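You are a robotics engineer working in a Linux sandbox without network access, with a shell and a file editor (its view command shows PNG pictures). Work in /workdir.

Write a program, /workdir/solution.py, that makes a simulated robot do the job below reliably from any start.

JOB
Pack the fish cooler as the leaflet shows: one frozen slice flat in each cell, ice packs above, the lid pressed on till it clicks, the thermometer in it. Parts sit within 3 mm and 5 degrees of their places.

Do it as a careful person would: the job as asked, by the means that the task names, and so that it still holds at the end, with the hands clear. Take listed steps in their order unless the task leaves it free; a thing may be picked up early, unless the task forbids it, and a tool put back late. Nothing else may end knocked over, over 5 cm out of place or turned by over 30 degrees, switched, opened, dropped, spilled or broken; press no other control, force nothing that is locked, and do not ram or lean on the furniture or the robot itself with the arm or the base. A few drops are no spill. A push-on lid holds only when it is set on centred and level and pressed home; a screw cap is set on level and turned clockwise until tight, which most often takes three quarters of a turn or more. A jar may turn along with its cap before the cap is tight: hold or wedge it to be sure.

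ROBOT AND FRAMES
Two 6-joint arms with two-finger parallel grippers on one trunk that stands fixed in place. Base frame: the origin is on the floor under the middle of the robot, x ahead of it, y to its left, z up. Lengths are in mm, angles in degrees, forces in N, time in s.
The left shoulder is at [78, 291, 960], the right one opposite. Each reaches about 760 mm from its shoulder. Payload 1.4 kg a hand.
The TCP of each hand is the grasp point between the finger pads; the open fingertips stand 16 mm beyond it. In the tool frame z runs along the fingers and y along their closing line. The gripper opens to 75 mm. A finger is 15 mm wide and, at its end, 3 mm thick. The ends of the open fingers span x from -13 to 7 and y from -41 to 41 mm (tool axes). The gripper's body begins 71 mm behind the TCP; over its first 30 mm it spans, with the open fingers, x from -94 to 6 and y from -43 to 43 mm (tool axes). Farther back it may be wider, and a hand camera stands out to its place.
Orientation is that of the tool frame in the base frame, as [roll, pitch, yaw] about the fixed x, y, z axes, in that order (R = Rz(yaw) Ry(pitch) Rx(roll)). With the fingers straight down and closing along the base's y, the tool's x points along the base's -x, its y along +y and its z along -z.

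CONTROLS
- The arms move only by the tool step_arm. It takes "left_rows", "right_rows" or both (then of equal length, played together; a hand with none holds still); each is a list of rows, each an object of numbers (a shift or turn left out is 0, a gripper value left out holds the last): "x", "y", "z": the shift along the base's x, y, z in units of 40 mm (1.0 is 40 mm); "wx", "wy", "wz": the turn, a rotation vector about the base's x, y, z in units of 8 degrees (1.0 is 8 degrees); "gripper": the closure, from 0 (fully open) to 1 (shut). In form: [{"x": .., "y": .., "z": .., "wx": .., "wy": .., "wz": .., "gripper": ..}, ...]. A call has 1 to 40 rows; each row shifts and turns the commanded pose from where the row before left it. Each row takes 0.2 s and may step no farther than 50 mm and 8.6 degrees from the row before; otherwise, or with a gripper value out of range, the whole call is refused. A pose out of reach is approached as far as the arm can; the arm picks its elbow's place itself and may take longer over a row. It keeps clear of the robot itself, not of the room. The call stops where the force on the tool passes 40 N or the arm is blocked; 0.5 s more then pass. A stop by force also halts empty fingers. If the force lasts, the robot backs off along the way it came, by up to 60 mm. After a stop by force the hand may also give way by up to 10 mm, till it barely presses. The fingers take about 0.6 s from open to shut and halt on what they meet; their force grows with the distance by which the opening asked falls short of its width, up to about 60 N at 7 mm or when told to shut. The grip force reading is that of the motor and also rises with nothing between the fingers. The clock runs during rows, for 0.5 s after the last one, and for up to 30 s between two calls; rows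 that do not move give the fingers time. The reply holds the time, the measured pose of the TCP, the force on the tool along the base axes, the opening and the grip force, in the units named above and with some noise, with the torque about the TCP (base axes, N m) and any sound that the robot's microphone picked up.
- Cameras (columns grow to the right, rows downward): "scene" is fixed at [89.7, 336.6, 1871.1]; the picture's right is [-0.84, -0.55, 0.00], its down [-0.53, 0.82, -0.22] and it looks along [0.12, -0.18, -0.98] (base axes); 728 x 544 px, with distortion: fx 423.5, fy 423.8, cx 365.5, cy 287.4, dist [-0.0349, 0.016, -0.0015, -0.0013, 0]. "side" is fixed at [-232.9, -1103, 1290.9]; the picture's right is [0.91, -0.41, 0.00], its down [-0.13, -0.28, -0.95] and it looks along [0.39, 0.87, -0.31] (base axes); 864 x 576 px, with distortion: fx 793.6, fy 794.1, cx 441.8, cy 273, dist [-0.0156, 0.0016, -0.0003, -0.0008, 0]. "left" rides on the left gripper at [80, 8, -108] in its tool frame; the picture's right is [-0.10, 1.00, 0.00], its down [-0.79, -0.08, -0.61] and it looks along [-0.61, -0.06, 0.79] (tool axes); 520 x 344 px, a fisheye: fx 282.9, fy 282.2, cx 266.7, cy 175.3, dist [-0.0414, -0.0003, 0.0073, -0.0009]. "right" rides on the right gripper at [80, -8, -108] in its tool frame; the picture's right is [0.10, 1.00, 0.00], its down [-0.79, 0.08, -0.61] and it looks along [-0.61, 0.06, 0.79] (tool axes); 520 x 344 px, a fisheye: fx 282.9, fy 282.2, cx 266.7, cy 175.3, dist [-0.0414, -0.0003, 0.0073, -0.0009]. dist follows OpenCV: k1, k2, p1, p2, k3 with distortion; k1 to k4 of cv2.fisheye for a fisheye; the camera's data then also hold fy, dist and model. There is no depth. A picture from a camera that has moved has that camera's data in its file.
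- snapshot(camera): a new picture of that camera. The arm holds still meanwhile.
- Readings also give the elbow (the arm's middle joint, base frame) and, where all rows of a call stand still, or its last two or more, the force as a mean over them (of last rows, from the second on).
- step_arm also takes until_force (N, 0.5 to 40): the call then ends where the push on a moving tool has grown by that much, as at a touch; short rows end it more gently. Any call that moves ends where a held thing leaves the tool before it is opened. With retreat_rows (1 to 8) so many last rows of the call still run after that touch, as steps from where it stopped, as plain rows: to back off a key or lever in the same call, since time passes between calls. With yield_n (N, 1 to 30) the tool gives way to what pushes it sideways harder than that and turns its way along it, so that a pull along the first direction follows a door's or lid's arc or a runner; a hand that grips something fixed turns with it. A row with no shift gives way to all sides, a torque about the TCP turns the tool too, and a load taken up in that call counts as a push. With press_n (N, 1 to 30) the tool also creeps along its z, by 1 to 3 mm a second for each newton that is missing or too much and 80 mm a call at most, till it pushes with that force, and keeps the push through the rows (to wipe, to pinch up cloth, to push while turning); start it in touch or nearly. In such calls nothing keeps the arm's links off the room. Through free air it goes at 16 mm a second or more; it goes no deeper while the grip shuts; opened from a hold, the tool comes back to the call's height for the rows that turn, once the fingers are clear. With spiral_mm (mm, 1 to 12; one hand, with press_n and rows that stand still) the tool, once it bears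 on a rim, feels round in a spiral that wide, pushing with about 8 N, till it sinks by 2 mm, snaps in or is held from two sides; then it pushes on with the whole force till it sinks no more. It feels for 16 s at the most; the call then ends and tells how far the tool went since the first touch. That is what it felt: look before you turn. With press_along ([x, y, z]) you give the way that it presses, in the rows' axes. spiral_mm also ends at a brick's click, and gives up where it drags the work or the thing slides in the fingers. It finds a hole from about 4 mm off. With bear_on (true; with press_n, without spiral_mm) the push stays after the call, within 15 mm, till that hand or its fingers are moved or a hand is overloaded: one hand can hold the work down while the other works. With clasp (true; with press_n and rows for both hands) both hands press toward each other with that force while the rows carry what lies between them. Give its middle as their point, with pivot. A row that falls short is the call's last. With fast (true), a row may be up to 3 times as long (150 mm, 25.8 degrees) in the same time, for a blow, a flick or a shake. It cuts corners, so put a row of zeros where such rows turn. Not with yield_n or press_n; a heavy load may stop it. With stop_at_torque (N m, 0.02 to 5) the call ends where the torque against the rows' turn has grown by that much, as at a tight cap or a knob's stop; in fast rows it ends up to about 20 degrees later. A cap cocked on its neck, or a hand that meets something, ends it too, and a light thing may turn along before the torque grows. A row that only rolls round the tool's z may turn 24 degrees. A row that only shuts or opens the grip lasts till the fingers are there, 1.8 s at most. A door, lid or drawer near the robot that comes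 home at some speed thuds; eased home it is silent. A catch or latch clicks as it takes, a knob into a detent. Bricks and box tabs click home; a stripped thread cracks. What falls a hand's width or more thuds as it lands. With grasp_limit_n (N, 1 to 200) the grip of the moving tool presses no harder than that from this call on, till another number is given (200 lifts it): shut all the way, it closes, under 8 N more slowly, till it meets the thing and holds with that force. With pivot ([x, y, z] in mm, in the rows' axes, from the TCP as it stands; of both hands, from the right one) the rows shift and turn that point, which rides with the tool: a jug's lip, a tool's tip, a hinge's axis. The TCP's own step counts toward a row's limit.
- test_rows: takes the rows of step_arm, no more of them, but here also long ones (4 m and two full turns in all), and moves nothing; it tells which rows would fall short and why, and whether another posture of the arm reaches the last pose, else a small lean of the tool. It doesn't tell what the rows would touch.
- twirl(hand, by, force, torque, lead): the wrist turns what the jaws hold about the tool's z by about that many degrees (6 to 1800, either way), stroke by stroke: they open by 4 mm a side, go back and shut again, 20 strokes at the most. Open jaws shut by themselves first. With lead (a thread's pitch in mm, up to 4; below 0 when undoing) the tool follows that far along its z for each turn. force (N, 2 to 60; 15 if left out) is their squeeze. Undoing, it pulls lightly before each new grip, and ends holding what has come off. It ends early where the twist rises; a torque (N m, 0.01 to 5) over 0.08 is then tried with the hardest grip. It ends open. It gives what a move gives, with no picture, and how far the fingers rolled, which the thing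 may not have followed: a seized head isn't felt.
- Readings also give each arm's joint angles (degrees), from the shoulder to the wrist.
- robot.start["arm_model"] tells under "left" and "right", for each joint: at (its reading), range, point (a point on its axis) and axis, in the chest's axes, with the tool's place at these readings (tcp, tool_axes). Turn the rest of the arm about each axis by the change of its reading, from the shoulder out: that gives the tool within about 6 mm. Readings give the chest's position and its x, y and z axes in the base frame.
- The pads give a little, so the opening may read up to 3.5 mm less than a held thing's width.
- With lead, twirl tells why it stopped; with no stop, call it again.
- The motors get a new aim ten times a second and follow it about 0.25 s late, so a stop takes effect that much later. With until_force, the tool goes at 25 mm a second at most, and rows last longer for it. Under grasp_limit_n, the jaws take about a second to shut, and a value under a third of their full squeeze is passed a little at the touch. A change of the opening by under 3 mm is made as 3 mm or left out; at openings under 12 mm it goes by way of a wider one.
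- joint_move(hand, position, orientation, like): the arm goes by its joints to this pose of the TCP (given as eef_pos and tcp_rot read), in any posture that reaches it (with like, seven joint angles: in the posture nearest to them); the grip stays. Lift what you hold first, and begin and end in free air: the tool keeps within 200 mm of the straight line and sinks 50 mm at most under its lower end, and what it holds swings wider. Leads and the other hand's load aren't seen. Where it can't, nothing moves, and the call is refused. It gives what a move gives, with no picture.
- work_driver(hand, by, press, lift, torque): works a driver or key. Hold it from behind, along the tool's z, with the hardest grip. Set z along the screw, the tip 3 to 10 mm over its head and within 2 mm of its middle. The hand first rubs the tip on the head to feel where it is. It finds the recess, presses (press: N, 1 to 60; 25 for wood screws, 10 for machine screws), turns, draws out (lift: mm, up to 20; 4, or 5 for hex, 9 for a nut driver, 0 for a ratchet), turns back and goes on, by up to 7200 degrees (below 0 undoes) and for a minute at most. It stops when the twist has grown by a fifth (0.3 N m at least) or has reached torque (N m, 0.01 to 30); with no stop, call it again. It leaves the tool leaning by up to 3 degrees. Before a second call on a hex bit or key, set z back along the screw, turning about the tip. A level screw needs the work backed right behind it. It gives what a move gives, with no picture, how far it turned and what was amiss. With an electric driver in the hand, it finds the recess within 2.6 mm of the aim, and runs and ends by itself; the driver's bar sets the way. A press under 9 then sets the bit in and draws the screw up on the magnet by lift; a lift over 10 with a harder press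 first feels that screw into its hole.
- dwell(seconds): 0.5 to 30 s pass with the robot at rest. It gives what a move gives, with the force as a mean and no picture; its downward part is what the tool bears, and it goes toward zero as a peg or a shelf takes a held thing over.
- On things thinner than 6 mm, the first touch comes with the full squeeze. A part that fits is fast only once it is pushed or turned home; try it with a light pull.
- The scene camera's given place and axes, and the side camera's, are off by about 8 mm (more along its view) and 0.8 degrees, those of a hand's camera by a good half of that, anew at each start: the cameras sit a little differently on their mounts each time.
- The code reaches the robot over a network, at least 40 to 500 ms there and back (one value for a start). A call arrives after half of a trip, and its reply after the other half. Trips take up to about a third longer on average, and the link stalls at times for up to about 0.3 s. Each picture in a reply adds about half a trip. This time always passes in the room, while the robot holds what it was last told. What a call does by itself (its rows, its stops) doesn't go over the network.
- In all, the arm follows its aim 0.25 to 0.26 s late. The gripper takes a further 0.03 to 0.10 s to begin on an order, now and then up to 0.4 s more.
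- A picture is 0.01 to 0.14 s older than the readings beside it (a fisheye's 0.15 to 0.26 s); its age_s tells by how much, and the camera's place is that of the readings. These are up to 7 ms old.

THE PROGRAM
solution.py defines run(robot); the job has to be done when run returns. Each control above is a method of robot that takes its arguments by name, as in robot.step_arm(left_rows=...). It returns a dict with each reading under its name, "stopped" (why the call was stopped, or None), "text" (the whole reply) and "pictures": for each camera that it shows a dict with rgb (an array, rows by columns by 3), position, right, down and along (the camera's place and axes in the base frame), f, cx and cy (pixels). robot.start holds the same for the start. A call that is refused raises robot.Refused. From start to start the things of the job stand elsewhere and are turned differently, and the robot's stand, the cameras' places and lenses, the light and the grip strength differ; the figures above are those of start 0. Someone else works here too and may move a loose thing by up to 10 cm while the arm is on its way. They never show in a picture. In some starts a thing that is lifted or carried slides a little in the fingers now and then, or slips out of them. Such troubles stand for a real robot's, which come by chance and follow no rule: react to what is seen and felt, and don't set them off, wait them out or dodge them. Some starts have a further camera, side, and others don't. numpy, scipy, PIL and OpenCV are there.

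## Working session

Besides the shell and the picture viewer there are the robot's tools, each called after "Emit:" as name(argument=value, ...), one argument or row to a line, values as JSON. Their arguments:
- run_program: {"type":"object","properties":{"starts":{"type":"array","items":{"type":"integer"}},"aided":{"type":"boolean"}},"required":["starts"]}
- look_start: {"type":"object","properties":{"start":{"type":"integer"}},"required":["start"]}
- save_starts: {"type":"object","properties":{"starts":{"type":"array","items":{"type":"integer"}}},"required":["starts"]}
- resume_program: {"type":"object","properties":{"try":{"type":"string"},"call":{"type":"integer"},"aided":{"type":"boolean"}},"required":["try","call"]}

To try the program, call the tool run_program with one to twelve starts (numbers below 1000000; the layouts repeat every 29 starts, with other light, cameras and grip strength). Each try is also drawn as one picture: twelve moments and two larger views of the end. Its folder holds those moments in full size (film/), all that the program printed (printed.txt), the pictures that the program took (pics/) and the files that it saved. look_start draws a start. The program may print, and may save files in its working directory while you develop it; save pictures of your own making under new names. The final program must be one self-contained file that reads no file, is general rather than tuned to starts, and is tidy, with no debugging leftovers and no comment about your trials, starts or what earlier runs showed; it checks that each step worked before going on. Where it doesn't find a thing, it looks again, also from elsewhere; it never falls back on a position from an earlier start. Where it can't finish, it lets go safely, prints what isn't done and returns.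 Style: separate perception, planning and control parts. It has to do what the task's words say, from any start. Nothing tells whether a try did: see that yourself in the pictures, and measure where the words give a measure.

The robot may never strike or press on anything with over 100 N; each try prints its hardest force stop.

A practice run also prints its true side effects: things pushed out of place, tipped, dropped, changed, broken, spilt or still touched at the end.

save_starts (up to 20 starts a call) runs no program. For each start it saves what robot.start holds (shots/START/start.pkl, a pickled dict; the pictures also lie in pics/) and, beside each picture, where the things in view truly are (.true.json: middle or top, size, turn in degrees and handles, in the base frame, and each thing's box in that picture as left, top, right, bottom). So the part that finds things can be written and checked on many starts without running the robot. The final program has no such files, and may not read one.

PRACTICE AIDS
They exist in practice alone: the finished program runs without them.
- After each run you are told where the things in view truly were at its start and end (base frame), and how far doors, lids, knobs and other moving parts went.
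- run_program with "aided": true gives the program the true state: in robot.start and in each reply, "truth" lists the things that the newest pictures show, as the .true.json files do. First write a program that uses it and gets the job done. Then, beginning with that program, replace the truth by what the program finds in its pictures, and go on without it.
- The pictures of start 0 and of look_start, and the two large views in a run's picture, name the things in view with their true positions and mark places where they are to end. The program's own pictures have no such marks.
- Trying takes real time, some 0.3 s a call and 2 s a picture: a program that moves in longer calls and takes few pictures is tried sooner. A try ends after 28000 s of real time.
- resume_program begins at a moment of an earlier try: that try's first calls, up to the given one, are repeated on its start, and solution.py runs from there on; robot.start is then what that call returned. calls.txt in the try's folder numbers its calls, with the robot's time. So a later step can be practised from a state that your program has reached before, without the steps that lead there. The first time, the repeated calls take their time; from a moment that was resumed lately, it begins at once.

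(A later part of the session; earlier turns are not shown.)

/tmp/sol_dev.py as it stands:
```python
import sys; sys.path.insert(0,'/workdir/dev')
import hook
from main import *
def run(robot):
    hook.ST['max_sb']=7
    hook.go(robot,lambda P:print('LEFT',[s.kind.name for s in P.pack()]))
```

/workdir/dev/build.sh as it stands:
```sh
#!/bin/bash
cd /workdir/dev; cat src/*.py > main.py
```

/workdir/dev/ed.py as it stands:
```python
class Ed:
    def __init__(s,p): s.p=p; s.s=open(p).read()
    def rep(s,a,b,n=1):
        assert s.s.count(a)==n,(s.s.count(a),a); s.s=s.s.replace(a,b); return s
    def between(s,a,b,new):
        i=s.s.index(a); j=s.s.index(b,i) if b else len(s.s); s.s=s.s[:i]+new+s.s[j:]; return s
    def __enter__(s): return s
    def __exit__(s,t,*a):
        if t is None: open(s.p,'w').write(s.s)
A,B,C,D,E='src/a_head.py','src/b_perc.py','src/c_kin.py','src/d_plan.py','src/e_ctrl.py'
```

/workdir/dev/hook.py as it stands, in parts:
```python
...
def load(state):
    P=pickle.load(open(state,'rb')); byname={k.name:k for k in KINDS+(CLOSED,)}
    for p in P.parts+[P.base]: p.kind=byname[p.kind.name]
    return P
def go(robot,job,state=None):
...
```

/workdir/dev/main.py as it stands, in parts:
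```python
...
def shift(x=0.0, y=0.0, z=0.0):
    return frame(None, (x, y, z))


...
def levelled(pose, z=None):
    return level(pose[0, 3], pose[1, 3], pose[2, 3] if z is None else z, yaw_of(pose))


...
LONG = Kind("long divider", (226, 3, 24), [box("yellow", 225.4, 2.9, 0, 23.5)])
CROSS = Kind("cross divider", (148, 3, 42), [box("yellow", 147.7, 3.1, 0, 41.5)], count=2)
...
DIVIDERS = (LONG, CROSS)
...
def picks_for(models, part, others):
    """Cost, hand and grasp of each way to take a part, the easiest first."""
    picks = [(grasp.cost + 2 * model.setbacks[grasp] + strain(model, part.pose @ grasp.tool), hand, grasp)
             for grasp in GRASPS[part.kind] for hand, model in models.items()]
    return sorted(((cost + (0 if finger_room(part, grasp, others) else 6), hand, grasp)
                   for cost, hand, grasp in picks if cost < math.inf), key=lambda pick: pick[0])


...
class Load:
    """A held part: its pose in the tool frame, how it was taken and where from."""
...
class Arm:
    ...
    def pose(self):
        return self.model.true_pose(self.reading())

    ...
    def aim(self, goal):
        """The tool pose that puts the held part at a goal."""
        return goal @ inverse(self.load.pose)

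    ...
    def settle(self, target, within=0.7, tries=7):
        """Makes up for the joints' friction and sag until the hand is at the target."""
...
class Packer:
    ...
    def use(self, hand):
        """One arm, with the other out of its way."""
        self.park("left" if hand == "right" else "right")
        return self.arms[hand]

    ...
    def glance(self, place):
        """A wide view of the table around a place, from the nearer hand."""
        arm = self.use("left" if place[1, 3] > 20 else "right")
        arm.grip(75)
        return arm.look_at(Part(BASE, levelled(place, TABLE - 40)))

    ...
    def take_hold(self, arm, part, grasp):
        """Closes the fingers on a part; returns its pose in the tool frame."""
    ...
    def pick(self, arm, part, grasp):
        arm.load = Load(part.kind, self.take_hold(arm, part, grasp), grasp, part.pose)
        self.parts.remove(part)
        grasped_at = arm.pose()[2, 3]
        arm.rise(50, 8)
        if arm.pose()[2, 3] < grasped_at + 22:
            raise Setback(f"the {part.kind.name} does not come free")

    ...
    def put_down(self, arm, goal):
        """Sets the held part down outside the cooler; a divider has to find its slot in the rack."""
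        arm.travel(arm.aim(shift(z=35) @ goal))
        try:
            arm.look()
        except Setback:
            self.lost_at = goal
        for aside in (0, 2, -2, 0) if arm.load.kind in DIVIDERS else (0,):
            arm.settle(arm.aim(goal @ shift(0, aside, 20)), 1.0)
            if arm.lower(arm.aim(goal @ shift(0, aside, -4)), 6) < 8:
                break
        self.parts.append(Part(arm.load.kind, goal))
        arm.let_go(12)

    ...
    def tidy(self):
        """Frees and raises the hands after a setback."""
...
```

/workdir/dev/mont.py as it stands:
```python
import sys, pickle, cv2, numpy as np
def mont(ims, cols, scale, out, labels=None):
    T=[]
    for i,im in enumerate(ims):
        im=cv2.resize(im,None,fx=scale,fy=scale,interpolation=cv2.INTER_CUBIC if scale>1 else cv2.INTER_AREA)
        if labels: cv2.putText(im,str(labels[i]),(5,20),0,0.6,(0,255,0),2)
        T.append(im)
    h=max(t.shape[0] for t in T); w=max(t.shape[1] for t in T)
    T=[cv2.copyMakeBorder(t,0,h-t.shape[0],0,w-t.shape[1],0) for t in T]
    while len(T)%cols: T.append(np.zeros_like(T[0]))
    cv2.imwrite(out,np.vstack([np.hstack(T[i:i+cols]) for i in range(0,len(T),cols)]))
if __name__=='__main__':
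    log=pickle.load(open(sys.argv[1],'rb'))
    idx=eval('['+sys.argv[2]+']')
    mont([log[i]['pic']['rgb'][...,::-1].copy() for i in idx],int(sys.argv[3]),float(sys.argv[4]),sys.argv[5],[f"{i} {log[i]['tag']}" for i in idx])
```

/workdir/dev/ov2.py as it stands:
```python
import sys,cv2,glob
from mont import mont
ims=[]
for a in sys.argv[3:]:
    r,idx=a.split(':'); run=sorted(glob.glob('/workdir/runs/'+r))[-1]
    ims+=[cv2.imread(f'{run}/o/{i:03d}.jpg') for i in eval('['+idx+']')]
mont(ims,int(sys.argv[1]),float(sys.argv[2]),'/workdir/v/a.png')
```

```bash
cd /workdir/dev; grep -v '      p ' ../runs/032_start117/log.txt | grep -v settle | cut -c1-150
```

```text
[45/0s] STATE 45 long divider
[45/0s] MOVE long divider left tilt 0 cost 1.1 (316.7 601.0 744.0 y90.5 l0.0) -> (0.0 0.0 12.0 y180.0 l0.0) seat 0
[46/127s]    grip 22 -> 22.3 0.1
[48/130s] PIC 0 left take_hold
[48/130s]    ends -13.0
[48/130s]    refit long divider m109/118/118 s0.1 (318.6 588.0 743.9 y90.6 l0.0) d[-13.1  -1.8  -0.1  -0.   -0.    0.1]
[52/134s] PIC 1 left take_hold
[52/134s]    ends 2.25
[52/134s]    refit long divider m80/84/118 s0.0 (320.2 590.2 744.0 y90.5 l0.0) d[ 2.2 -1.6  0.2  0.  -0.  -0. ]
[60/143s]    lower 4 [-0.   0.2 -8.4 -0.1  0.2  0.1] lag 12.5 [-0.4, 1.1, 7.9]
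[60/143s] SETBACK the fingers do not come down beside the long divider
[61/146s] STATE 61 long divider
[61/146s] MOVE long divider left tilt 8 cost 2.1 (320.2 590.2 744.0 y90.5 l0.0) -> (0.0 0.0 12.0 y180.0 l0.0) seat 0
[62/147s]    grip 10 -> 10.3 0.1
[64/149s] PIC 2 left take_hold
[64/149s]    ends -0.75
[64/149s]    refit long divider m109/118/118 s0.2 (318.3 589.4 744.2 y90.4 l0.1) d[-0.8  1.9  0.2 -0.  -0.1 -0.1]
[66/151s] PIC 3 left take_hold
[71/156s]    lower 5 [ 0.5  0.7  1.8  0.1  0.  -0. ] lag 2.0 [0.5, 0.8, -0.1]
[76/162s]    grip 0 -> 2.3 34.5
[79/170s] PIC 4 left place
[79/170s]    ends 2.25
[79/170s]    load m22/22/118 s0.9 [ 2.7 -0.1  0.1  0.3  0.  -0. ]
[79/170s]    refit base m164/164/182 s0.9 (395.7 297.7 739.5 y172.1 l0.3) d[ 0.5  0.8 -0.5  0.1 -0.2 -0.2]
[81/174s]    lower 1 [-0.6  0.2  0.6 -0.1 -0.2  0.2] lag 2.6 [-0.3, -0.6, 0.9]
[82/174s] PIC 5 left place
[82/174s]    load m22/22/118 s0.3 [-0. -0. -0.  0. -0. -0.]
[82/174s]    refit base m115/115/182 s1.4 (397.2 299.3 740.8 y172.4 l0.2) d[-1.2 -1.8  1.3  0.   0.2  0.3]
[87/180s]    lower 3 [-3.4  0.1  1.   0.1  0.6 -0.1] lag 10.6 [1.0, 0.6, 8.6]
[95/187s] PIC 6 left place
[95/187s]    refit base m106/106/182 s1.1 (395.2 299.2 740.5 y172.3 l0.2) d[ 1.9  0.4 -0.3 -0.1 -0.2 -0.1]
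[106/199s]    lower 4 [ -3.1   0.1 -33.8  -0.    0.4   0.1] lag 27.2 [-0.1, -0.2, 20.3]
[106/199s] SETBACK the long divider does not go down into its place
[108/201s] PIC 7 left place
[108/201s]    ends 1.75
[108/201s]    load m6/20/118 s0.7 [ 1.9  0.5  0.  -0.1  0.   0.9]
[108/201s]    refit base m168/168/182 s0.6 (394.6 298.0 740.0 y172.2 l0.3) d[ 0.5  1.2 -0.5  0.1 -0.1 -0. ]
[118/212s]    lower 8 [-3.5  0.7 -0.2  0.2  0.7 -0. ] lag 6.5 [-1.7, 0.4, 3.4]
[121/215s]    PRESS 24 clicks 0 (326.6 226.2 823.3 y171.5 l171.5) -> (326.7 226.1 822.0 y171.4 l171.5)
[126/222s]    lower 1 [ 0.5  0.3  0.6 -0.1 -0.1  0.2] lag 1.3 [0.6, 0.0, 0.4]
[127/222s] PIC 8 left place
[127/222s]    ends -2.25
[127/222s]    load m22/22/118 s0.6 [-1.9 -0.5  0.   0.3 -0.  -0.8]
[127/222s]    refit base m121/121/182 s1.4 (396.2 299.4 740.8 y172.4 l0.2) d[-1.4 -1.6  0.7  0.   0.3  0.2]
[136/232s]    lower 2 [-0.5 -0.1 -0.5 -0.1  0.1 -0.2] lag 1.9 [-0.8, 0.6, 0.4]
[137/232s] PIC 9 left place
[137/232s]    refit base m110/110/182 s0.4 (396.6 299.1 741.1 y172.3 l0.1) d[-0.4  0.3  0.3 -0.   0.1 -0.1]
[147/243s]    lower 9 [ 0.   0.2 -0.1 -0.   0.1 -0.1] lag 1.5 [-1.4, 0.3, 0.6]
[151/247s]    PRESS 25 clicks 0 (337.4 307.2 776.0 y172.5 l171.8) -> (338.6 307.7 771.8 y172.5 l171.7)
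[154/251s]    grip 13 -> 13.3 0.1
[155/253s] STATE 155 long divider
[156/254s]    grip 75 -> 74.8 0.1
[158/256s] PIC 10 left examine
[158/256s]    refit base m150/150/182 s1.2 (395.3 300.0 740.4 y172.4 l0.3) d[ 1.4 -0.7 -0.7 -0.2 -0.3  0.1]
[158/256s]    ends None
[158/256s]    refit long divider m104/107/118 s0.1 (395.3 299.9 752.4 y172.2 l0.3) d[ 0.   0.1 -0.   0.   0.  -0.2]
[158/256s]   SEAT long divider [0. 0.] [ 0.   0.1 -0.   0.   0.  -0.2] truth [ 0.1 -1.   0.   0. ]
[158/256s] STATE 158 cross divider
[158/256s] MOVE cross divider left tilt 0 cost 0.6 (276.2 646.0 744.0 y90.5 l0.0) -> (-38.5 0.0 12.0 y-90.0 l0.0) seat 0
[159/259s]    grip 22 -> 21.8 0.0
[161/263s] PIC 11 left take_hold
[161/263s]    ends -10.0
[161/263s]    refit cross divider m74/78/78 s0.2 (279.0 636.0 744.2 y90.4 l0.1) d[-10.   -2.7   0.2   0.1   0.   -0.2]
[164/266s] PIC 12 left take_hold
[164/266s]    ends -1.0
[164/266s]    refit cross divider m72/78/78 s0.2 (278.8 635.1 744.5 y90.4 l0.3) d[-0.9  0.2  0.3  0.2  0.   0. ]
[171/273s]    lower 4 [ 0.4 -0.6 -0.1  0.1 -0.1  0. ] lag 2.3 [-2.8, -3.9, 1.1]
[173/276s]    grip 0 -> 2.5 34.9
[176/282s] PIC 13 left place
[176/282s]    load m23/24/78 s0.6 [ 0.6 -0.1  0.   0.2 -0.  -0.2]
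[176/282s]    refit base m143/143/182 s0.6 (395.3 297.8 740.6 y172.3 l0.3) d[-0.3  2.1  0.2  0.1  0.  -0.1]
[179/286s]    lower 2 [ 1.1 -0.   1.5  0.   0.   0.1] lag 1.5 [1.0, 0.4, -0.1]
[182/288s] PIC 14 left place
[182/288s]    load m16/24/78 s0.2 [ 0.  0. -0. -0. -0.  0.]
[182/288s]    refit base m149/149/182 s0.5 (395.4 296.8 740.9 y172.2 l0.3) d[-0.3  1.   0.3  0.  -0.  -0.1]
[189/295s]    lower 6 [ -0.9   0.4 -46.9   0.3   0.4  -0.1] lag 14.3 [-0.9, 1.0, 5.5]
[189/295s] SETBACK the cross divider does not go down into its place
[191/297s] PIC 15 left place
[191/297s]    load m23/24/78 s0.3 [-0.3 -0.  -0.   0.   0.   0. ]
[191/297s]    refit base m152/152/182 s0.5 (395.1 298.6 740.9 y172.4 l0.2) d[ 0.6 -1.7 -0.1 -0.   0.   0.2]
[200/308s]    lower 7 [-0.6 -0.7 -0.   0.   0.  -0. ] lag 2.4 [2.9, -1.4, -0.7]
[203/311s]    PRESS 24 clicks 0 (274.7 298.6 840.7 y-97.4 l179.9) -> (275.2 297.9 838.5 y-97.7 l179.7)
[208/318s]    lower 1 [ 0.  -0.6  0.6 -0.   0.1  0.2] lag 3.1 [-0.4, 0.1, 0.7]
[209/318s] PIC 16 left place
[209/318s]    load m22/24/78 s0.3 [ 0.   0.1  0.   0.1 -0.   0. ]
[209/318s]    refit base m138/138/182 s0.6 (395.5 297.2 740.9 y172.2 l0.3) d[-0.6  1.3  0.  -0.  -0.  -0.2]
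[224/334s]    lower 14 [ 0.4 -0.4 -0.  -0.  -0.1 -0. ] lag 2.3 [-0.3, 0.0, 0.9]
[228/338s]    PRESS 25 clicks 0 (431.0 275.9 792.6 y-97.6 l180.0) -> (431.7 275.4 789.3 y-97.7 l179.6)
[231/342s]    grip 14 -> 13.4 0.0
[232/344s] STATE 232 cross divider
[233/345s]    grip 75 -> 75.0 0.1
[235/347s] PIC 17 left examine
[235/347s]    refit base m157/157/182 s0.4 (394.9 297.1 740.6 y172.1 l0.1) d[ 0.6  0.1 -0.2  0.   0.1 -0.2]
[235/347s]    ends 1.0
[235/347s]    refit cross divider m68/68/78 s0.3 (433.2 290.7 752.5 y-97.7 l0.1) d[ 1.1  0.3 -0.1  0.  -0.   0.2]
[235/347s]   SEAT cross divider [-38.5   0. ] [ 1.   0.3 -0.1  0.  -0.   0.2] truth [1.6 0.1 0.  0. ]
[235/347s] MOVE cross divider left tilt 0 cost 0.6 (234.9 646.2 744.0 y90.5 l0.0) -> (38.5 0.0 12.0 y-90.0 l0.0) seat 1
[236/350s]    grip 22 -> 22.0 0.0
[238/354s] PIC 18 left take_hold
[238/354s]    ends -11.25
[238/354s]    refit cross divider m69/78/78 s0.1 (238.9 635.0 744.2 y90.3 l0.2) d[-11.2  -4.    0.2   0.2   0.   -0.2]
[243/359s] PIC 19 left take_hold
[243/359s]    ends -1.0
[243/359s]    refit cross divider m70/78/78 s0.3 (238.9 634.2 744.6 y90.4 l0.4) d[-0.8 -0.   0.4  0.2  0.   0.1]
[250/366s]    lower 4 [-1.  -0.9  0.  -0.1 -0.   0. ] lag 2.0 [0.8, 0.2, 0.1]
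[253/370s]    grip 0 -> 2.4 33.7
[256/376s] PIC 20 left place
[256/376s]    ends 1.0
[256/376s]    load m22/22/78 s0.3 [ 1.2 -0.2  0.   0.  -0.  -0.1]
[256/376s]    refit base m156/156/182 s0.5 (395.5 297.3 740.5 y172.2 l0.3) d[-0.6 -0.3 -0.2 -0.1 -0.1  0.1]
[258/379s]    lower 1 [0.5 0.8 0.9 0.2 0.2 0.1] lag 1.1 [0.1, -0.8, 0.0]
[259/379s] PIC 21 left place
[259/379s]    load m21/22/78 s0.4 [ 0.2 -0.   0.   0.1 -0.  -0. ]
[259/379s]    refit base m134/134/182 s0.9 (396.4 298.8 740.9 y172.4 l0.1) d[-0.7 -1.6  0.5 -0.   0.1  0.2]
[280/401s]    lower 16 [ -0.2   1.1 -15.6   0.3   0.1   0.1] lag 21.3 [-1.2, -1.3, 15.1]
[280/401s] SETBACK the cross divider does not go down into its place
[282/403s] PIC 22 left place
[282/403s]    ends 4.0
[282/403s]    load m2/20/78 s0.2 NONE
[282/403s] SETBACK the cross divider is not seen in the fingers
[284/404s] PIC 23 left place
[284/404s]    ends 4.0
[284/404s]    load m5/20/78 s0.7 [ 4.   0.3 -0.   0.2 -0.  -0.5]
[284/404s]    refit base m156/156/182 s0.5 (395.2 298.2 740.7 y171.8 l0.2) d[ 1.2  0.8 -0.3 -0.  -0.  -0.6]
[292/413s]    lower 6 [ -0.9  -0.7 -17.9   0.3   0.4  -0.1] lag 14.1 [-0.2, 2.4, 10.2]
[296/417s]    PRESS 24 clicks 0 (274.0 292.9 857.1 y-97.4 l179.4) -> (277.9 293.5 836.0 y-97.4 l178.5)
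[302/425s]    lower 2 [ 0.   0.3  0.4 -0.2  0.1 -0. ] lag 2.9 [0.5, 0.2, 0.8]
[303/425s] PIC 24 left place
[303/425s]    ends -3.25
[303/425s]    load m20/22/78 s0.3 [-3.1 -0.3  0.  -0.1 -0.   0.6]
[303/425s]    refit base m136/136/182 s3.2 (395.9 292.4 740.7 y173.6 l0.1) d[-1.5  5.6  0.1  0.   0.1  1.8]
[321/444s]    lower 15 [-0.2  0.1  1.  -0.   0.   0.1] lag 2.2 [-1.4, 0.0, 0.9]
[325/448s]    PRESS 25 clicks 0 (355.5 278.7 790.7 y-96.4 l179.7) -> (356.1 278.2 786.8 y-96.5 l179.5)
[328/452s]    grip 13 -> 13.4 0.1
[329/454s] STATE 329 cross divider
[330/455s]    grip 75 -> 74.6 0.0
[332/457s] PIC 25 left examine
[332/457s]    refit base m158/158/182 s0.6 (394.4 292.3 740.9 y173.6 l0.1) d[ 1.4  0.3  0.2  0.1 -0.   0. ]
[332/457s]    refit cross divider m70/70/78 s0.6 (433.0 287.3 752.6 y-96.2 l0.1) d[-0.3 -0.  -0.2 -0.  -0.   0. ]
[332/457s]   SEAT cross divider [-38.5   0. ] [ 0.7  0.3 -0.2 -0.  -0.   0.2] truth [ 0.3 -0.2  0.   1. ]
[332/457s]    grip 75 -> 74.6 0.0
[334/460s] PIC 26 left examine
[334/460s]    refit base m153/153/182 s0.7 (396.3 293.6 740.6 y173.9 l0.2) d[-1.7 -1.5 -0.3 -0.1 -0.1  0.3]
[334/460s]    ends 1.25
[334/460s]    refit cross divider m70/70/78 s0.4 (358.3 296.2 752.6 y-96.2 l0.1) d[ 1.4  0.4 -0.1  0.  -0.  -0.1]
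[334/460s]   SEAT cross divider [38.5  0. ] [ 1.   0.4 -0.1  0.  -0.  -0.1] truth [0.7 0.3 0.  0. ]
[334/460s] END cpu 4
```

```bash
cd /workdir/dev; python3 ov2.py 2 1 032_start117:0,1,2,3; grep -l "fingers do not come down" ../runs/0[23]*/log.txt | tr '\n' ' '; awk -F'[[/]' '$2>=48 && $2<=76' ../runs/032_start117/log.txt | grep -E 'settle|lower' | cut -c1-120
```

```text
../runs/025_start65/log.txt ../runs/032_start117/log.txt [51/134s]    settle 2 [-0.   0.1 -0.5 -0.  -0.2  0. ] lag -3.7 
[56/139s]    settle 4 [ 0.4  0.7  1.1  0.3 -0.1 -0. ] lag 0.1 
[60/143s]    lower 4 [-0.   0.2 -8.4 -0.1  0.2  0.1] lag 12.5 [-0.4, 1.1, 7.9]
[65/151s]    settle 0 [ 0.9  0.1  2.3 -0.2 -0.2 -0.4] lag -1.7 
[66/151s]    settle 0 [ 0.9  0.  -1.7 -0.2 -0.2 -0.4] lag -1.7 
[71/156s]    lower 5 [ 0.5  0.7  1.8  0.1  0.  -0. ] lag 2.0 [0.5, 0.8, -0.1]
[74/159s]    settle 3 [ 0.8  0.9  1.4  0.1 -0.1 -0. ] lag -2.0 
```

View /workdir/v/a.png

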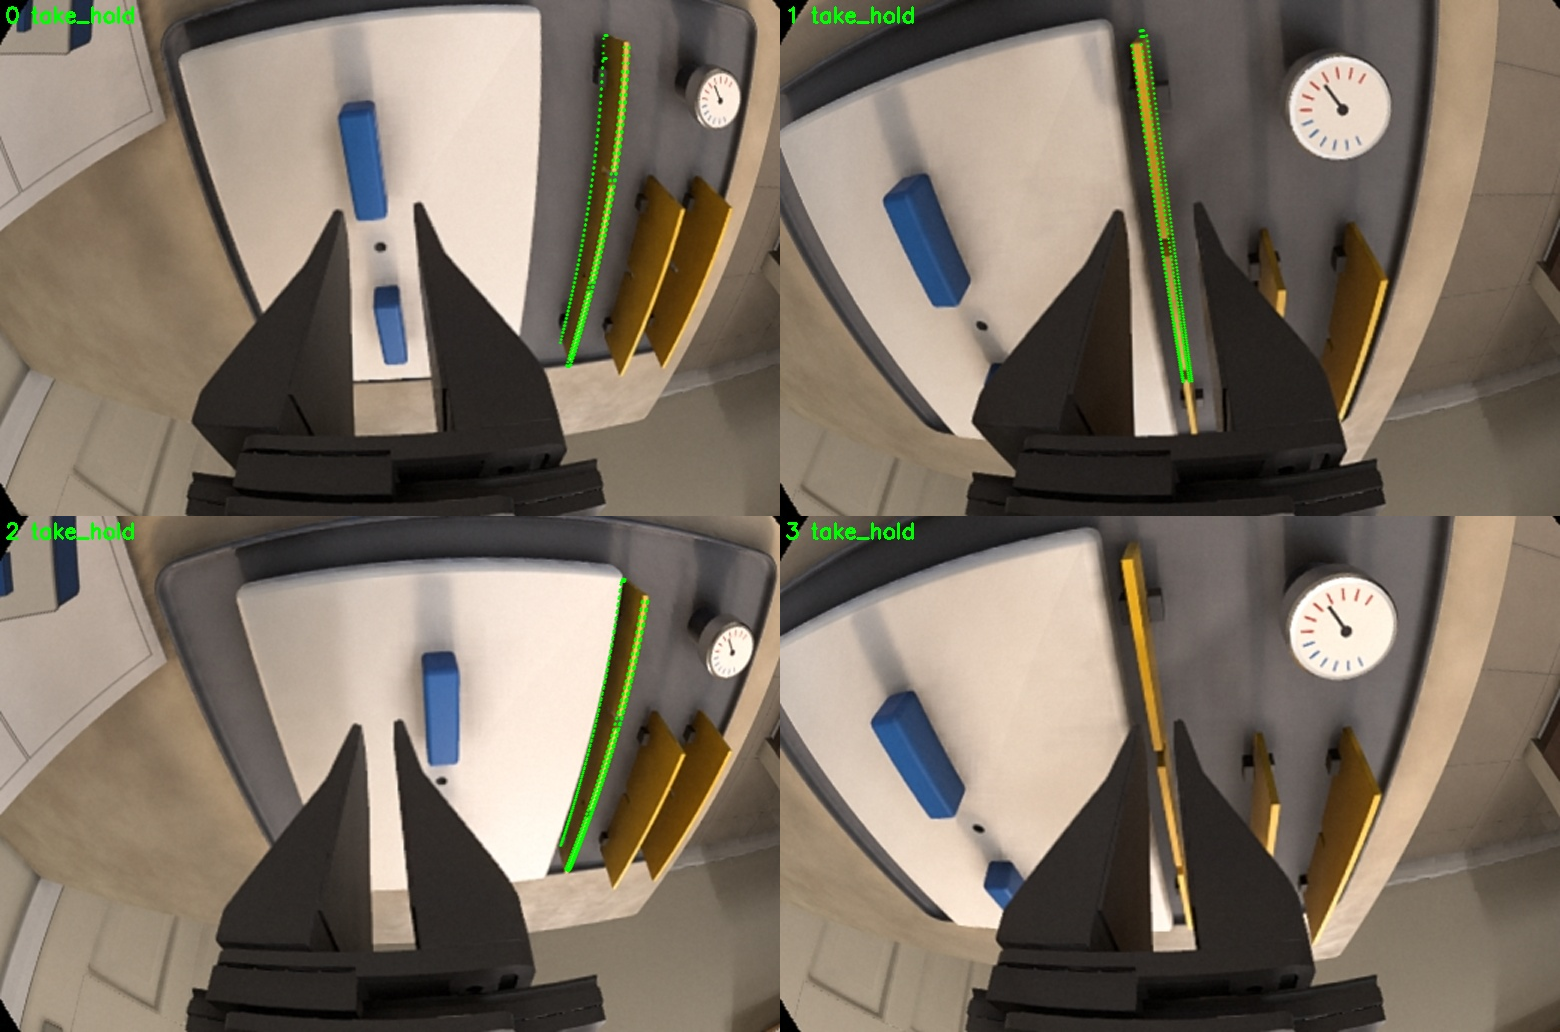

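```bash
cd /workdir/dev; python3 - <<'EOF'
import pickle,numpy as np
from main import *
np.set_printoptions(precision=1,suppress=True,linewidth=200)
for run,ns in (('031_start117',(20,21,22,23,27,28)),('032_start117',(0,1,2))):
    for n in ns:
        d=pickle.load(open(f'../runs/{run}/raw/{n:03d}.pkl','rb')); print(run,n,d['reply']['time_s'],[(t['centre']) for t in d['truth'] if 'lid' in t['name']])
for m in pickle.load(open('../runs/032_start117/mot.pkl','rb'))[:7]: print(m['call'],m['who'],m['n'],m['true'][:3,3],m['F'])
EOF
```

```text
031_start117 20 126.0 [[460.0, 580.0, 762.0]]
031_start117 21 130.4 [[460.0, 580.0, 762.0]]
031_start117 22 131.8 [[460.0, 580.0, 762.0]]
031_start117 23 149.0 [[460.0, 580.0, 762.0]]
031_start117 27 198.2 [[430.0, 583.0, 762.0]]
031_start117 28 202.2 [[430.0, 583.0, 762.0]]
032_start117 0 130.5 [[460.0, 580.0, 762.0]]
032_start117 1 134.4 [[430.0, 583.0, 762.0]]
032_start117 2 149.0 [[430.0, 583.0, 762.0]]
46 grip 1 [258.2 506.5 887.1] [-0.6, 0.0, 0.2]
47 _follow 12 [437.5 523.  852.3] [0.6, 0.3, 1.0]
49 _follow 5 [318.7 531.7 790.1] [1.4, 1.5, 0.3]
50 settle 2 [317.9 532.  791.6] [0.7, -0.1, -1.1]
51 settle 2 [319.2 533.3 794.3] [0.5, 0.7, -0.2]
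53 settle 2 [321.  536.  794.8] [-0.3, -0.8, 1.8]
54 settle 2 [321.6 537.  790.9] [-1.4, -1.5, 0.6]
```

```bash
cat > /workdir/solution.py <<'EOF'
import sys; sys.path.insert(0,'/workdir/dev')
import hook, main
from main import *
def job(P):
    for kind,off in ((LONG,0),(LONG,2.5),(CROSS,-2.5),(CROSS,0),(CROSS,3.5)):
        part=[p for p in P.parts if p.kind is kind][0]
        cost,hand,g=picks_for(P.models,part,P.parts)[0]
        arm=P.use(hand); P.pick(arm,part,g)
        arm.load.origin=arm.load.origin@shift(0,off); P.tidy()
    P.glance(part.pose)
def run(robot):
    hook.ST['max_sb']=7
    hook.go(robot,job,'/workdir/runs/031_start129/state_45.pkl')
EOF
```

```text
(no output)
```

Emit:
resume_program(
  try="031_start129",
  call=45,
  aided=true,
)

```text
start 129: the program ran to its end; ended at 483 s after 263 calls; force stops 0; side effects: none; picture: runs/033_start129/film.png
truly, at the start (base frame, mm): blue cooler base middle [476.0, 66.0, 771.0], turned -94.0 degrees; long divider middle [361.0, 411.0, 756.0], turned -91.0 degrees; cross divider middle [322.0, 457.0, 765.0], turned -91.0 degrees; cross divider middle [282.0, 458.0, 765.0], turned -91.0 degrees; frozen fish slice middle [311.0, -139.0, 753.0], turned -84.0 degrees; frozen fish slice middle [307.0, -231.0, 753.0], turned -98.0 degrees; frozen fish slice middle [304.0, -323.0, 753.0], turned -89.0 degrees; frozen fish slice middle [393.0, -142.0, 753.0], turned -101.0 degrees; frozen fish slice middle [381.0, -245.0, 753.0], turned -9.0 degrees; frozen fish slice middle [387.0, -325.0, 753.0], turned 84.0 degrees; ice pack middle [524.0, -147.0, 754.0], turned -92.0 degrees; ice pack middle [520.0, -239.0, 754.0], turned -92.0 degrees; ice pack middle [517.0, -330.0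, 754.0], turned -92.0 degrees; round thermometer middle [299.0, 322.0, 761.0], turned -91.0 degrees; white cooler lid middle [489.0, 408.0, 762.0], turned -91.0 degrees; left fish tray middle [421.0, 409.0, 752.0], turned -91.0 degrees
truly, at the end (base frame, mm): blue cooler base middle [476.0, 66.0, 771.0], turned -94.0 degrees; long divider middle [355.0, 412.0, 764.0], turned -91.0 degrees; cross divider middle [321.0, 457.0, 765.0], turned -91.0 degrees; cross divider middle [276.0, 459.0, 773.0], turned -91.0 degrees; frozen fish slice middle [311.0, -139.0, 753.0], turned -84.0 degrees; frozen fish slice middle [307.0, -231.0, 753.0], turned -98.0 degrees; frozen fish slice middle [304.0, -323.0, 753.0], turned -89.0 degrees; frozen fish slice middle [393.0, -142.0, 753.0], turned -101.0 degrees; frozen fish slice middle [381.0, -245.0, 753.0], turned -9.0 degrees; frozen fish slice middle [387.0, -325.0, 753.0], turned 84.0 degrees; ice pack middle [524.0, -147.0, 754.0], turned -92.0 degrees; ice pack middle [520.0, -239.0, 754.0], turned -92.0 degrees; ice pack middle [517.0, -330.0, 754.0], turned -92.0 degrees; round thermometer middle [298.0, 322.0, 761.0], turned -91.0 degrees; white cooler lid middle [488.0, 408.0, 762.0], turned -91.0 degrees; left fish tray middle [420.0, 409.0, 752.0], turned -91.0 degrees
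```

```bash
cd /workdir/dev; grep -E 'lower|grip|SETB|Error' ../runs/033_start129/log.txt | cut -c1-130
```

```text
[46/132s]    grip 22 -> 21.4 0.1
[61/153s]    lower 4 [ 0.1  0.   1.2  0.1  0.1 -0. ] lag 1.3 [1.8, -0.4, 1.3]
[63/157s]    grip 0 -> 2.0 36.3
[72/170s]    lower 4 [ -0.7  -0.  -11.5  -0.    0.1   0.1] lag 12.6 [-0.4, -0.3, 10.3]
[81/181s]    lower 5 [  0.2   0.3 -11.6  -0.   -0.1   0.1] lag 15.8 [-1.9, -0.2, 12.7]
[92/195s]    lower 7 [-0.6 -0.1 -3.7 -0.   0.1 -0. ] lag 13.8 [-1.4, 1.0, 10.7]
[94/198s]    grip 14 -> 14.0 0.0
[96/202s]    grip 22 -> 22.2 0.0
[106/214s]    lower 4 [-0.9 -0.2 -0.5 -0.1  0.  -0.2] lag 1.2 [-0.2, 0.5, 0.9]
[109/218s]    grip 0 -> 2.0 36.6
[120/234s]    lower 4 [ -2.2  -1.2 -15.9  -0.1   0.5   0.2] lag 16.8 [-2.7, -1.0, 14.7]
[130/246s]    lower 4 [ -1.9   0.1 -16.    0.    0.3  -0. ] lag 15.3 [-4.2, -0.4, 13.6]
[138/256s]    lower 4 [ -0.5   0.3 -16.1   0.1   0.    0.1] lag 14.8 [-2.2, -0.3, 11.0]
[148/268s]    lower 4 [ -0.3  -0.3 -16.2   0.    0.1  -0. ] lag 14.3 [-0.8, -0.6, 10.0]
[150/271s]    grip 14 -> 14.0 0.0
[152/274s]    grip 22 -> 22.2 0.1
[161/285s]    lower 4 [-0.1 -0.4  0.4 -0.3 -0.   0.2] lag 0.3 [0.6, 0.0, 0.5]
[163/289s]    grip 0 -> 2.3 36.6
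[172/302s]    lower 4 [ -0.6  -0.6 -11.4  -0.3   0.1  -0.1] lag 11.3 [0.0, 0.6, 9.8]
[181/313s]    lower 5 [  0.6   0.5 -11.4   0.1   0.1   0.2] lag 14.3 [-3.7, -1.0, 13.2]
[189/323s]    lower 5 [ -1.   -0.5 -11.3  -0.1   0.2   0.2] lag 15.0 [-0.6, 0.4, 12.6]
[200/337s]    lower 4 [ -0.8  -0.5 -11.3  -0.1   0.1   0. ] lag 10.7 [-0.2, 1.1, 9.3]
[202/340s]    grip 14 -> 14.4 0.0
[204/343s]    grip 22 -> 22.2 0.1
[213/354s]    lower 4 [ 0.9  0.4  1.   0.1 -0.3  0.1] lag 1.0 [-2.3, -1.2, 0.2]
[218/361s]    grip 0 -> 2.3 37.0
[231/379s]    lower 5 [  0.9  -0.6 -10.9   0.    0.1  -0. ] lag 16.1 [-4.1, -2.1, 12.5]
[239/389s]    lower 5 [ -0.9  -0.2 -11.   -0.1   0.1   0.1] lag 14.8 [1.0, 0.8, 9.8]
[249/402s]    lower 7 [-0.3 -0.3 -2.8  0.  -0.  -0. ] lag 12.7 [-1.6, 0.2, 8.7]
[251/404s]    grip 14 -> 14.0 0.0
[253/408s]    grip 22 -> 22.2 0.1
[262/419s]    lower 4 [-0.8 -0.3  0.9 -0.1  0.1  0.1] lag 0.4 [-0.3, -0.1, 2.0]
[265/424s]    grip 0 -> 2.3 36.5
[273/436s]    lower 4 [ -0.6  -0.6 -11.5  -0.2   0.1   0.1] lag 10.5 [0.2, 1.7, 8.6]
[284/449s]    lower 5 [ -0.5  -0.7 -11.2  -0.1   0.2   0. ] lag 14.2 [-1.0, 0.7, 12.4]
[291/458s]    lower 4 [ -0.7   0.1 -11.4   0.1   0.1   0. ] lag 10.0 [-2.5, -2.0, 10.0]
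[302/472s]    lower 5 [ -0.6  -0.4 -10.9  -0.1   0.2  -0.2] lag 14.6 [-0.5, 0.1, 14.6]
[304/475s]    grip 14 -> 14.4 0.0
[306/479s]    grip 75 -> 74.9 0.0
```

```bash
cd /workdir/dev; export OMP_NUM_THREADS=1 OPENBLAS_NUM_THREADS=1; python3 - <<'EOF'
from ed import *
with Ed(E) as e:
    e.rep('''        arm.load = Load(part.kind, self.take_hold(arm, part, grasp), grasp, part.pose)
''','''        held = self.take_hold(arm, part, grasp)
        arm.load = Load(part.kind, held, grasp, levelled(arm.pose() @ held, part.pose[2, 3]))
''')
    e.rep('''        for aside in (0, 2, -2, 0) if arm.load.kind in DIVIDERS else (0,):
            arm.settle(arm.aim(goal @ shift(0, aside, 20)), 1.0)
''','''        for aside in (0, -1, 1, -2, 2, -3, 3) if arm.load.kind in DIVIDERS else (0,):
            arm.settle(arm.aim(goal @ shift(0, aside, 20)))
''')
EOF
./build.sh; sed -i 's/((LONG,0),(LONG,2.5),(CROSS,-2.5),(CROSS,0),(CROSS,3.5))/((LONG,0),(LONG,0),(CROSS,0),(CROSS,0),(CROSS,1.5))/' ../solution.py
```

```text
(no output)
```

Emit:
resume_program(
  try="031_start129",
  call=45,
  aided=true,
)

```text
start 129: the program ran to its end; ended at 415 s after 209 calls; force stops 0; side effects: none; picture: runs/034_start129/film.png
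truly, at the start (base frame, mm): blue cooler base middle [476.0, 66.0, 771.0], turned -94.0 degrees; long divider middle [361.0, 411.0, 756.0], turned -91.0 degrees; cross divider middle [322.0, 457.0, 765.0], turned -91.0 degrees; cross divider middle [282.0, 458.0, 765.0], turned -91.0 degrees; frozen fish slice middle [311.0, -139.0, 753.0], turned -84.0 degrees; frozen fish slice middle [307.0, -231.0, 753.0], turned -98.0 degrees; frozen fish slice middle [304.0, -323.0, 753.0], turned -89.0 degrees; frozen fish slice middle [393.0, -142.0, 753.0], turned -101.0 degrees; frozen fish slice middle [381.0, -245.0, 753.0], turned -9.0 degrees; frozen fish slice middle [387.0, -325.0, 753.0], turned 84.0 degrees; ice pack middle [524.0, -147.0, 754.0], turned -92.0 degrees; ice pack middle [520.0, -239.0, 754.0], turned -92.0 degrees; ice pack middle [517.0, -330.0, 754.0], turned -92.0 degrees; round thermometer middle [299.0, 322.0, 761.0], turned -91.0 degrees; white cooler lid middle [489.0, 408.0, 762.0], turned -91.0 degrees; left fish tray middle [421.0, 409.0, 752.0], turned -91.0 degrees
truly, at the end (base frame, mm): blue cooler base middle [476.0, 66.0, 771.0], turned -94.0 degrees; long divider middle [359.0, 413.0, 756.0], turned -91.0 degrees; cross divider middle [320.0, 458.0, 765.0], turned -91.0 degrees; cross divider middle [281.0, 458.0, 765.0], turned -91.0 degrees; frozen fish slice middle [311.0, -139.0, 753.0], turned -84.0 degrees; frozen fish slice middle [307.0, -231.0, 753.0], turned -98.0 degrees; frozen fish slice middle [304.0, -323.0, 753.0], turned -89.0 degrees; frozen fish slice middle [393.0, -142.0, 753.0], turned -101.0 degrees; frozen fish slice middle [381.0, -245.0, 753.0], turned -9.0 degrees; frozen fish slice middle [387.0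, -325.0, 753.0], turned 84.0 degrees; ice pack middle [524.0, -147.0, 754.0], turned -92.0 degrees; ice pack middle [520.0, -239.0, 754.0], turned -92.0 degrees; ice pack middle [517.0, -330.0, 754.0], turned -92.0 degrees; round thermometer middle [298.0, 322.0, 761.0], turned -91.0 degrees; white cooler lid middle [488.0, 408.0, 762.0], turned -91.0 degrees; left fish tray middle [419.0, 409.0, 752.0], turned -91.0 degrees
```

```bash
cd /workdir/dev; grep -E 'lower|grip 0|SETB|Error' ../runs/034_start129/log.txt | cut -c1-130; cp /tmp/sol_dev.py /workdir/solution.py
```

```text
[57/148s]    lower 4 [-0.3 -0.3  0.7 -0.1  0.1 -0.3] lag 0.7 [0.1, -0.7, 1.1]
[59/152s]    grip 0 -> 2.0 36.5
[68/165s]    lower 4 [  0.7   0.6 -11.3   0.1  -0.1  -0.1] lag 13.2 [-1.5, -0.7, 9.1]
[82/182s]    lower 7 [-0.7 -0.3 -3.2  0.1 -0.   0. ] lag 13.7 [-1.0, 0.7, 10.4]
[98/204s]    lower 4 [-1.1 -0.6 -0.  -0.   0.2  0.1] lag 1.4 [0.4, 0.1, 0.5]
[101/208s]    grip 0 -> 2.0 37.3
[112/224s]    lower 4 [ -0.6  -0.7 -11.3  -0.   -0.   -0.1] lag 11.0 [-0.7, -0.2, 10.1]
[122/236s]    lower 6 [ 0.2 -0.6 -5.7  0.2 -0.2  0. ] lag 14.1 [-1.8, -1.1, 11.6]
[136/254s]    lower 4 [-0.1  0.2 -0.2  0.2 -0.1 -0. ] lag 0.5 [0.0, -0.6, 0.6]
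[138/258s]    grip 0 -> 2.3 36.8
[150/275s]    lower 7 [-1.1 -0.8 -3.2 -0.1  0.1  0. ] lag 14.9 [-0.3, 0.9, 14.4]
[165/294s]    lower 5 [ 0.6 -0.   1.3  0.1 -0.1  0. ] lag 0.3 [2.2, 1.1, -0.6]
[167/298s]    grip 0 -> 2.3 37.3
[177/312s]    lower 4 [ -0.5   0.1 -11.5  -0.1   0.2   0. ] lag 12.4 [-1.9, -0.5, 9.7]
[191/329s]    lower 7 [-0.7 -0.2 -3.1  0.  -0.   0. ] lag 13.3 [0.7, 2.3, 10.7]
[206/349s]    lower 4 [ 1.   0.3  0.3  0.3 -0.2 -0. ] lag 0.1 [-0.7, 0.1, 0.6]
[209/354s]    grip 0 -> 2.3 36.1
[218/367s]    lower 4 [ -0.4   0.  -11.3  -0.1  -0.1   0. ] lag 12.6 [-2.4, -0.7, 11.3]
[229/380s]    lower 5 [ -0.    0.4 -11.2   0.2  -0.1  -0.1] lag 13.9 [-1.4, -1.6, 13.1]
[238/392s]    lower 5 [ -0.8  -0.3 -11.3  -0.1   0.2   0.1] lag 14.6 [-1.0, -0.2, 12.9]
[248/405s]    lower 6 [-0.3  0.7 -7.1  0.3  0.2  0.1] lag 16.1 [-1.6, -1.8, 15.8]
```

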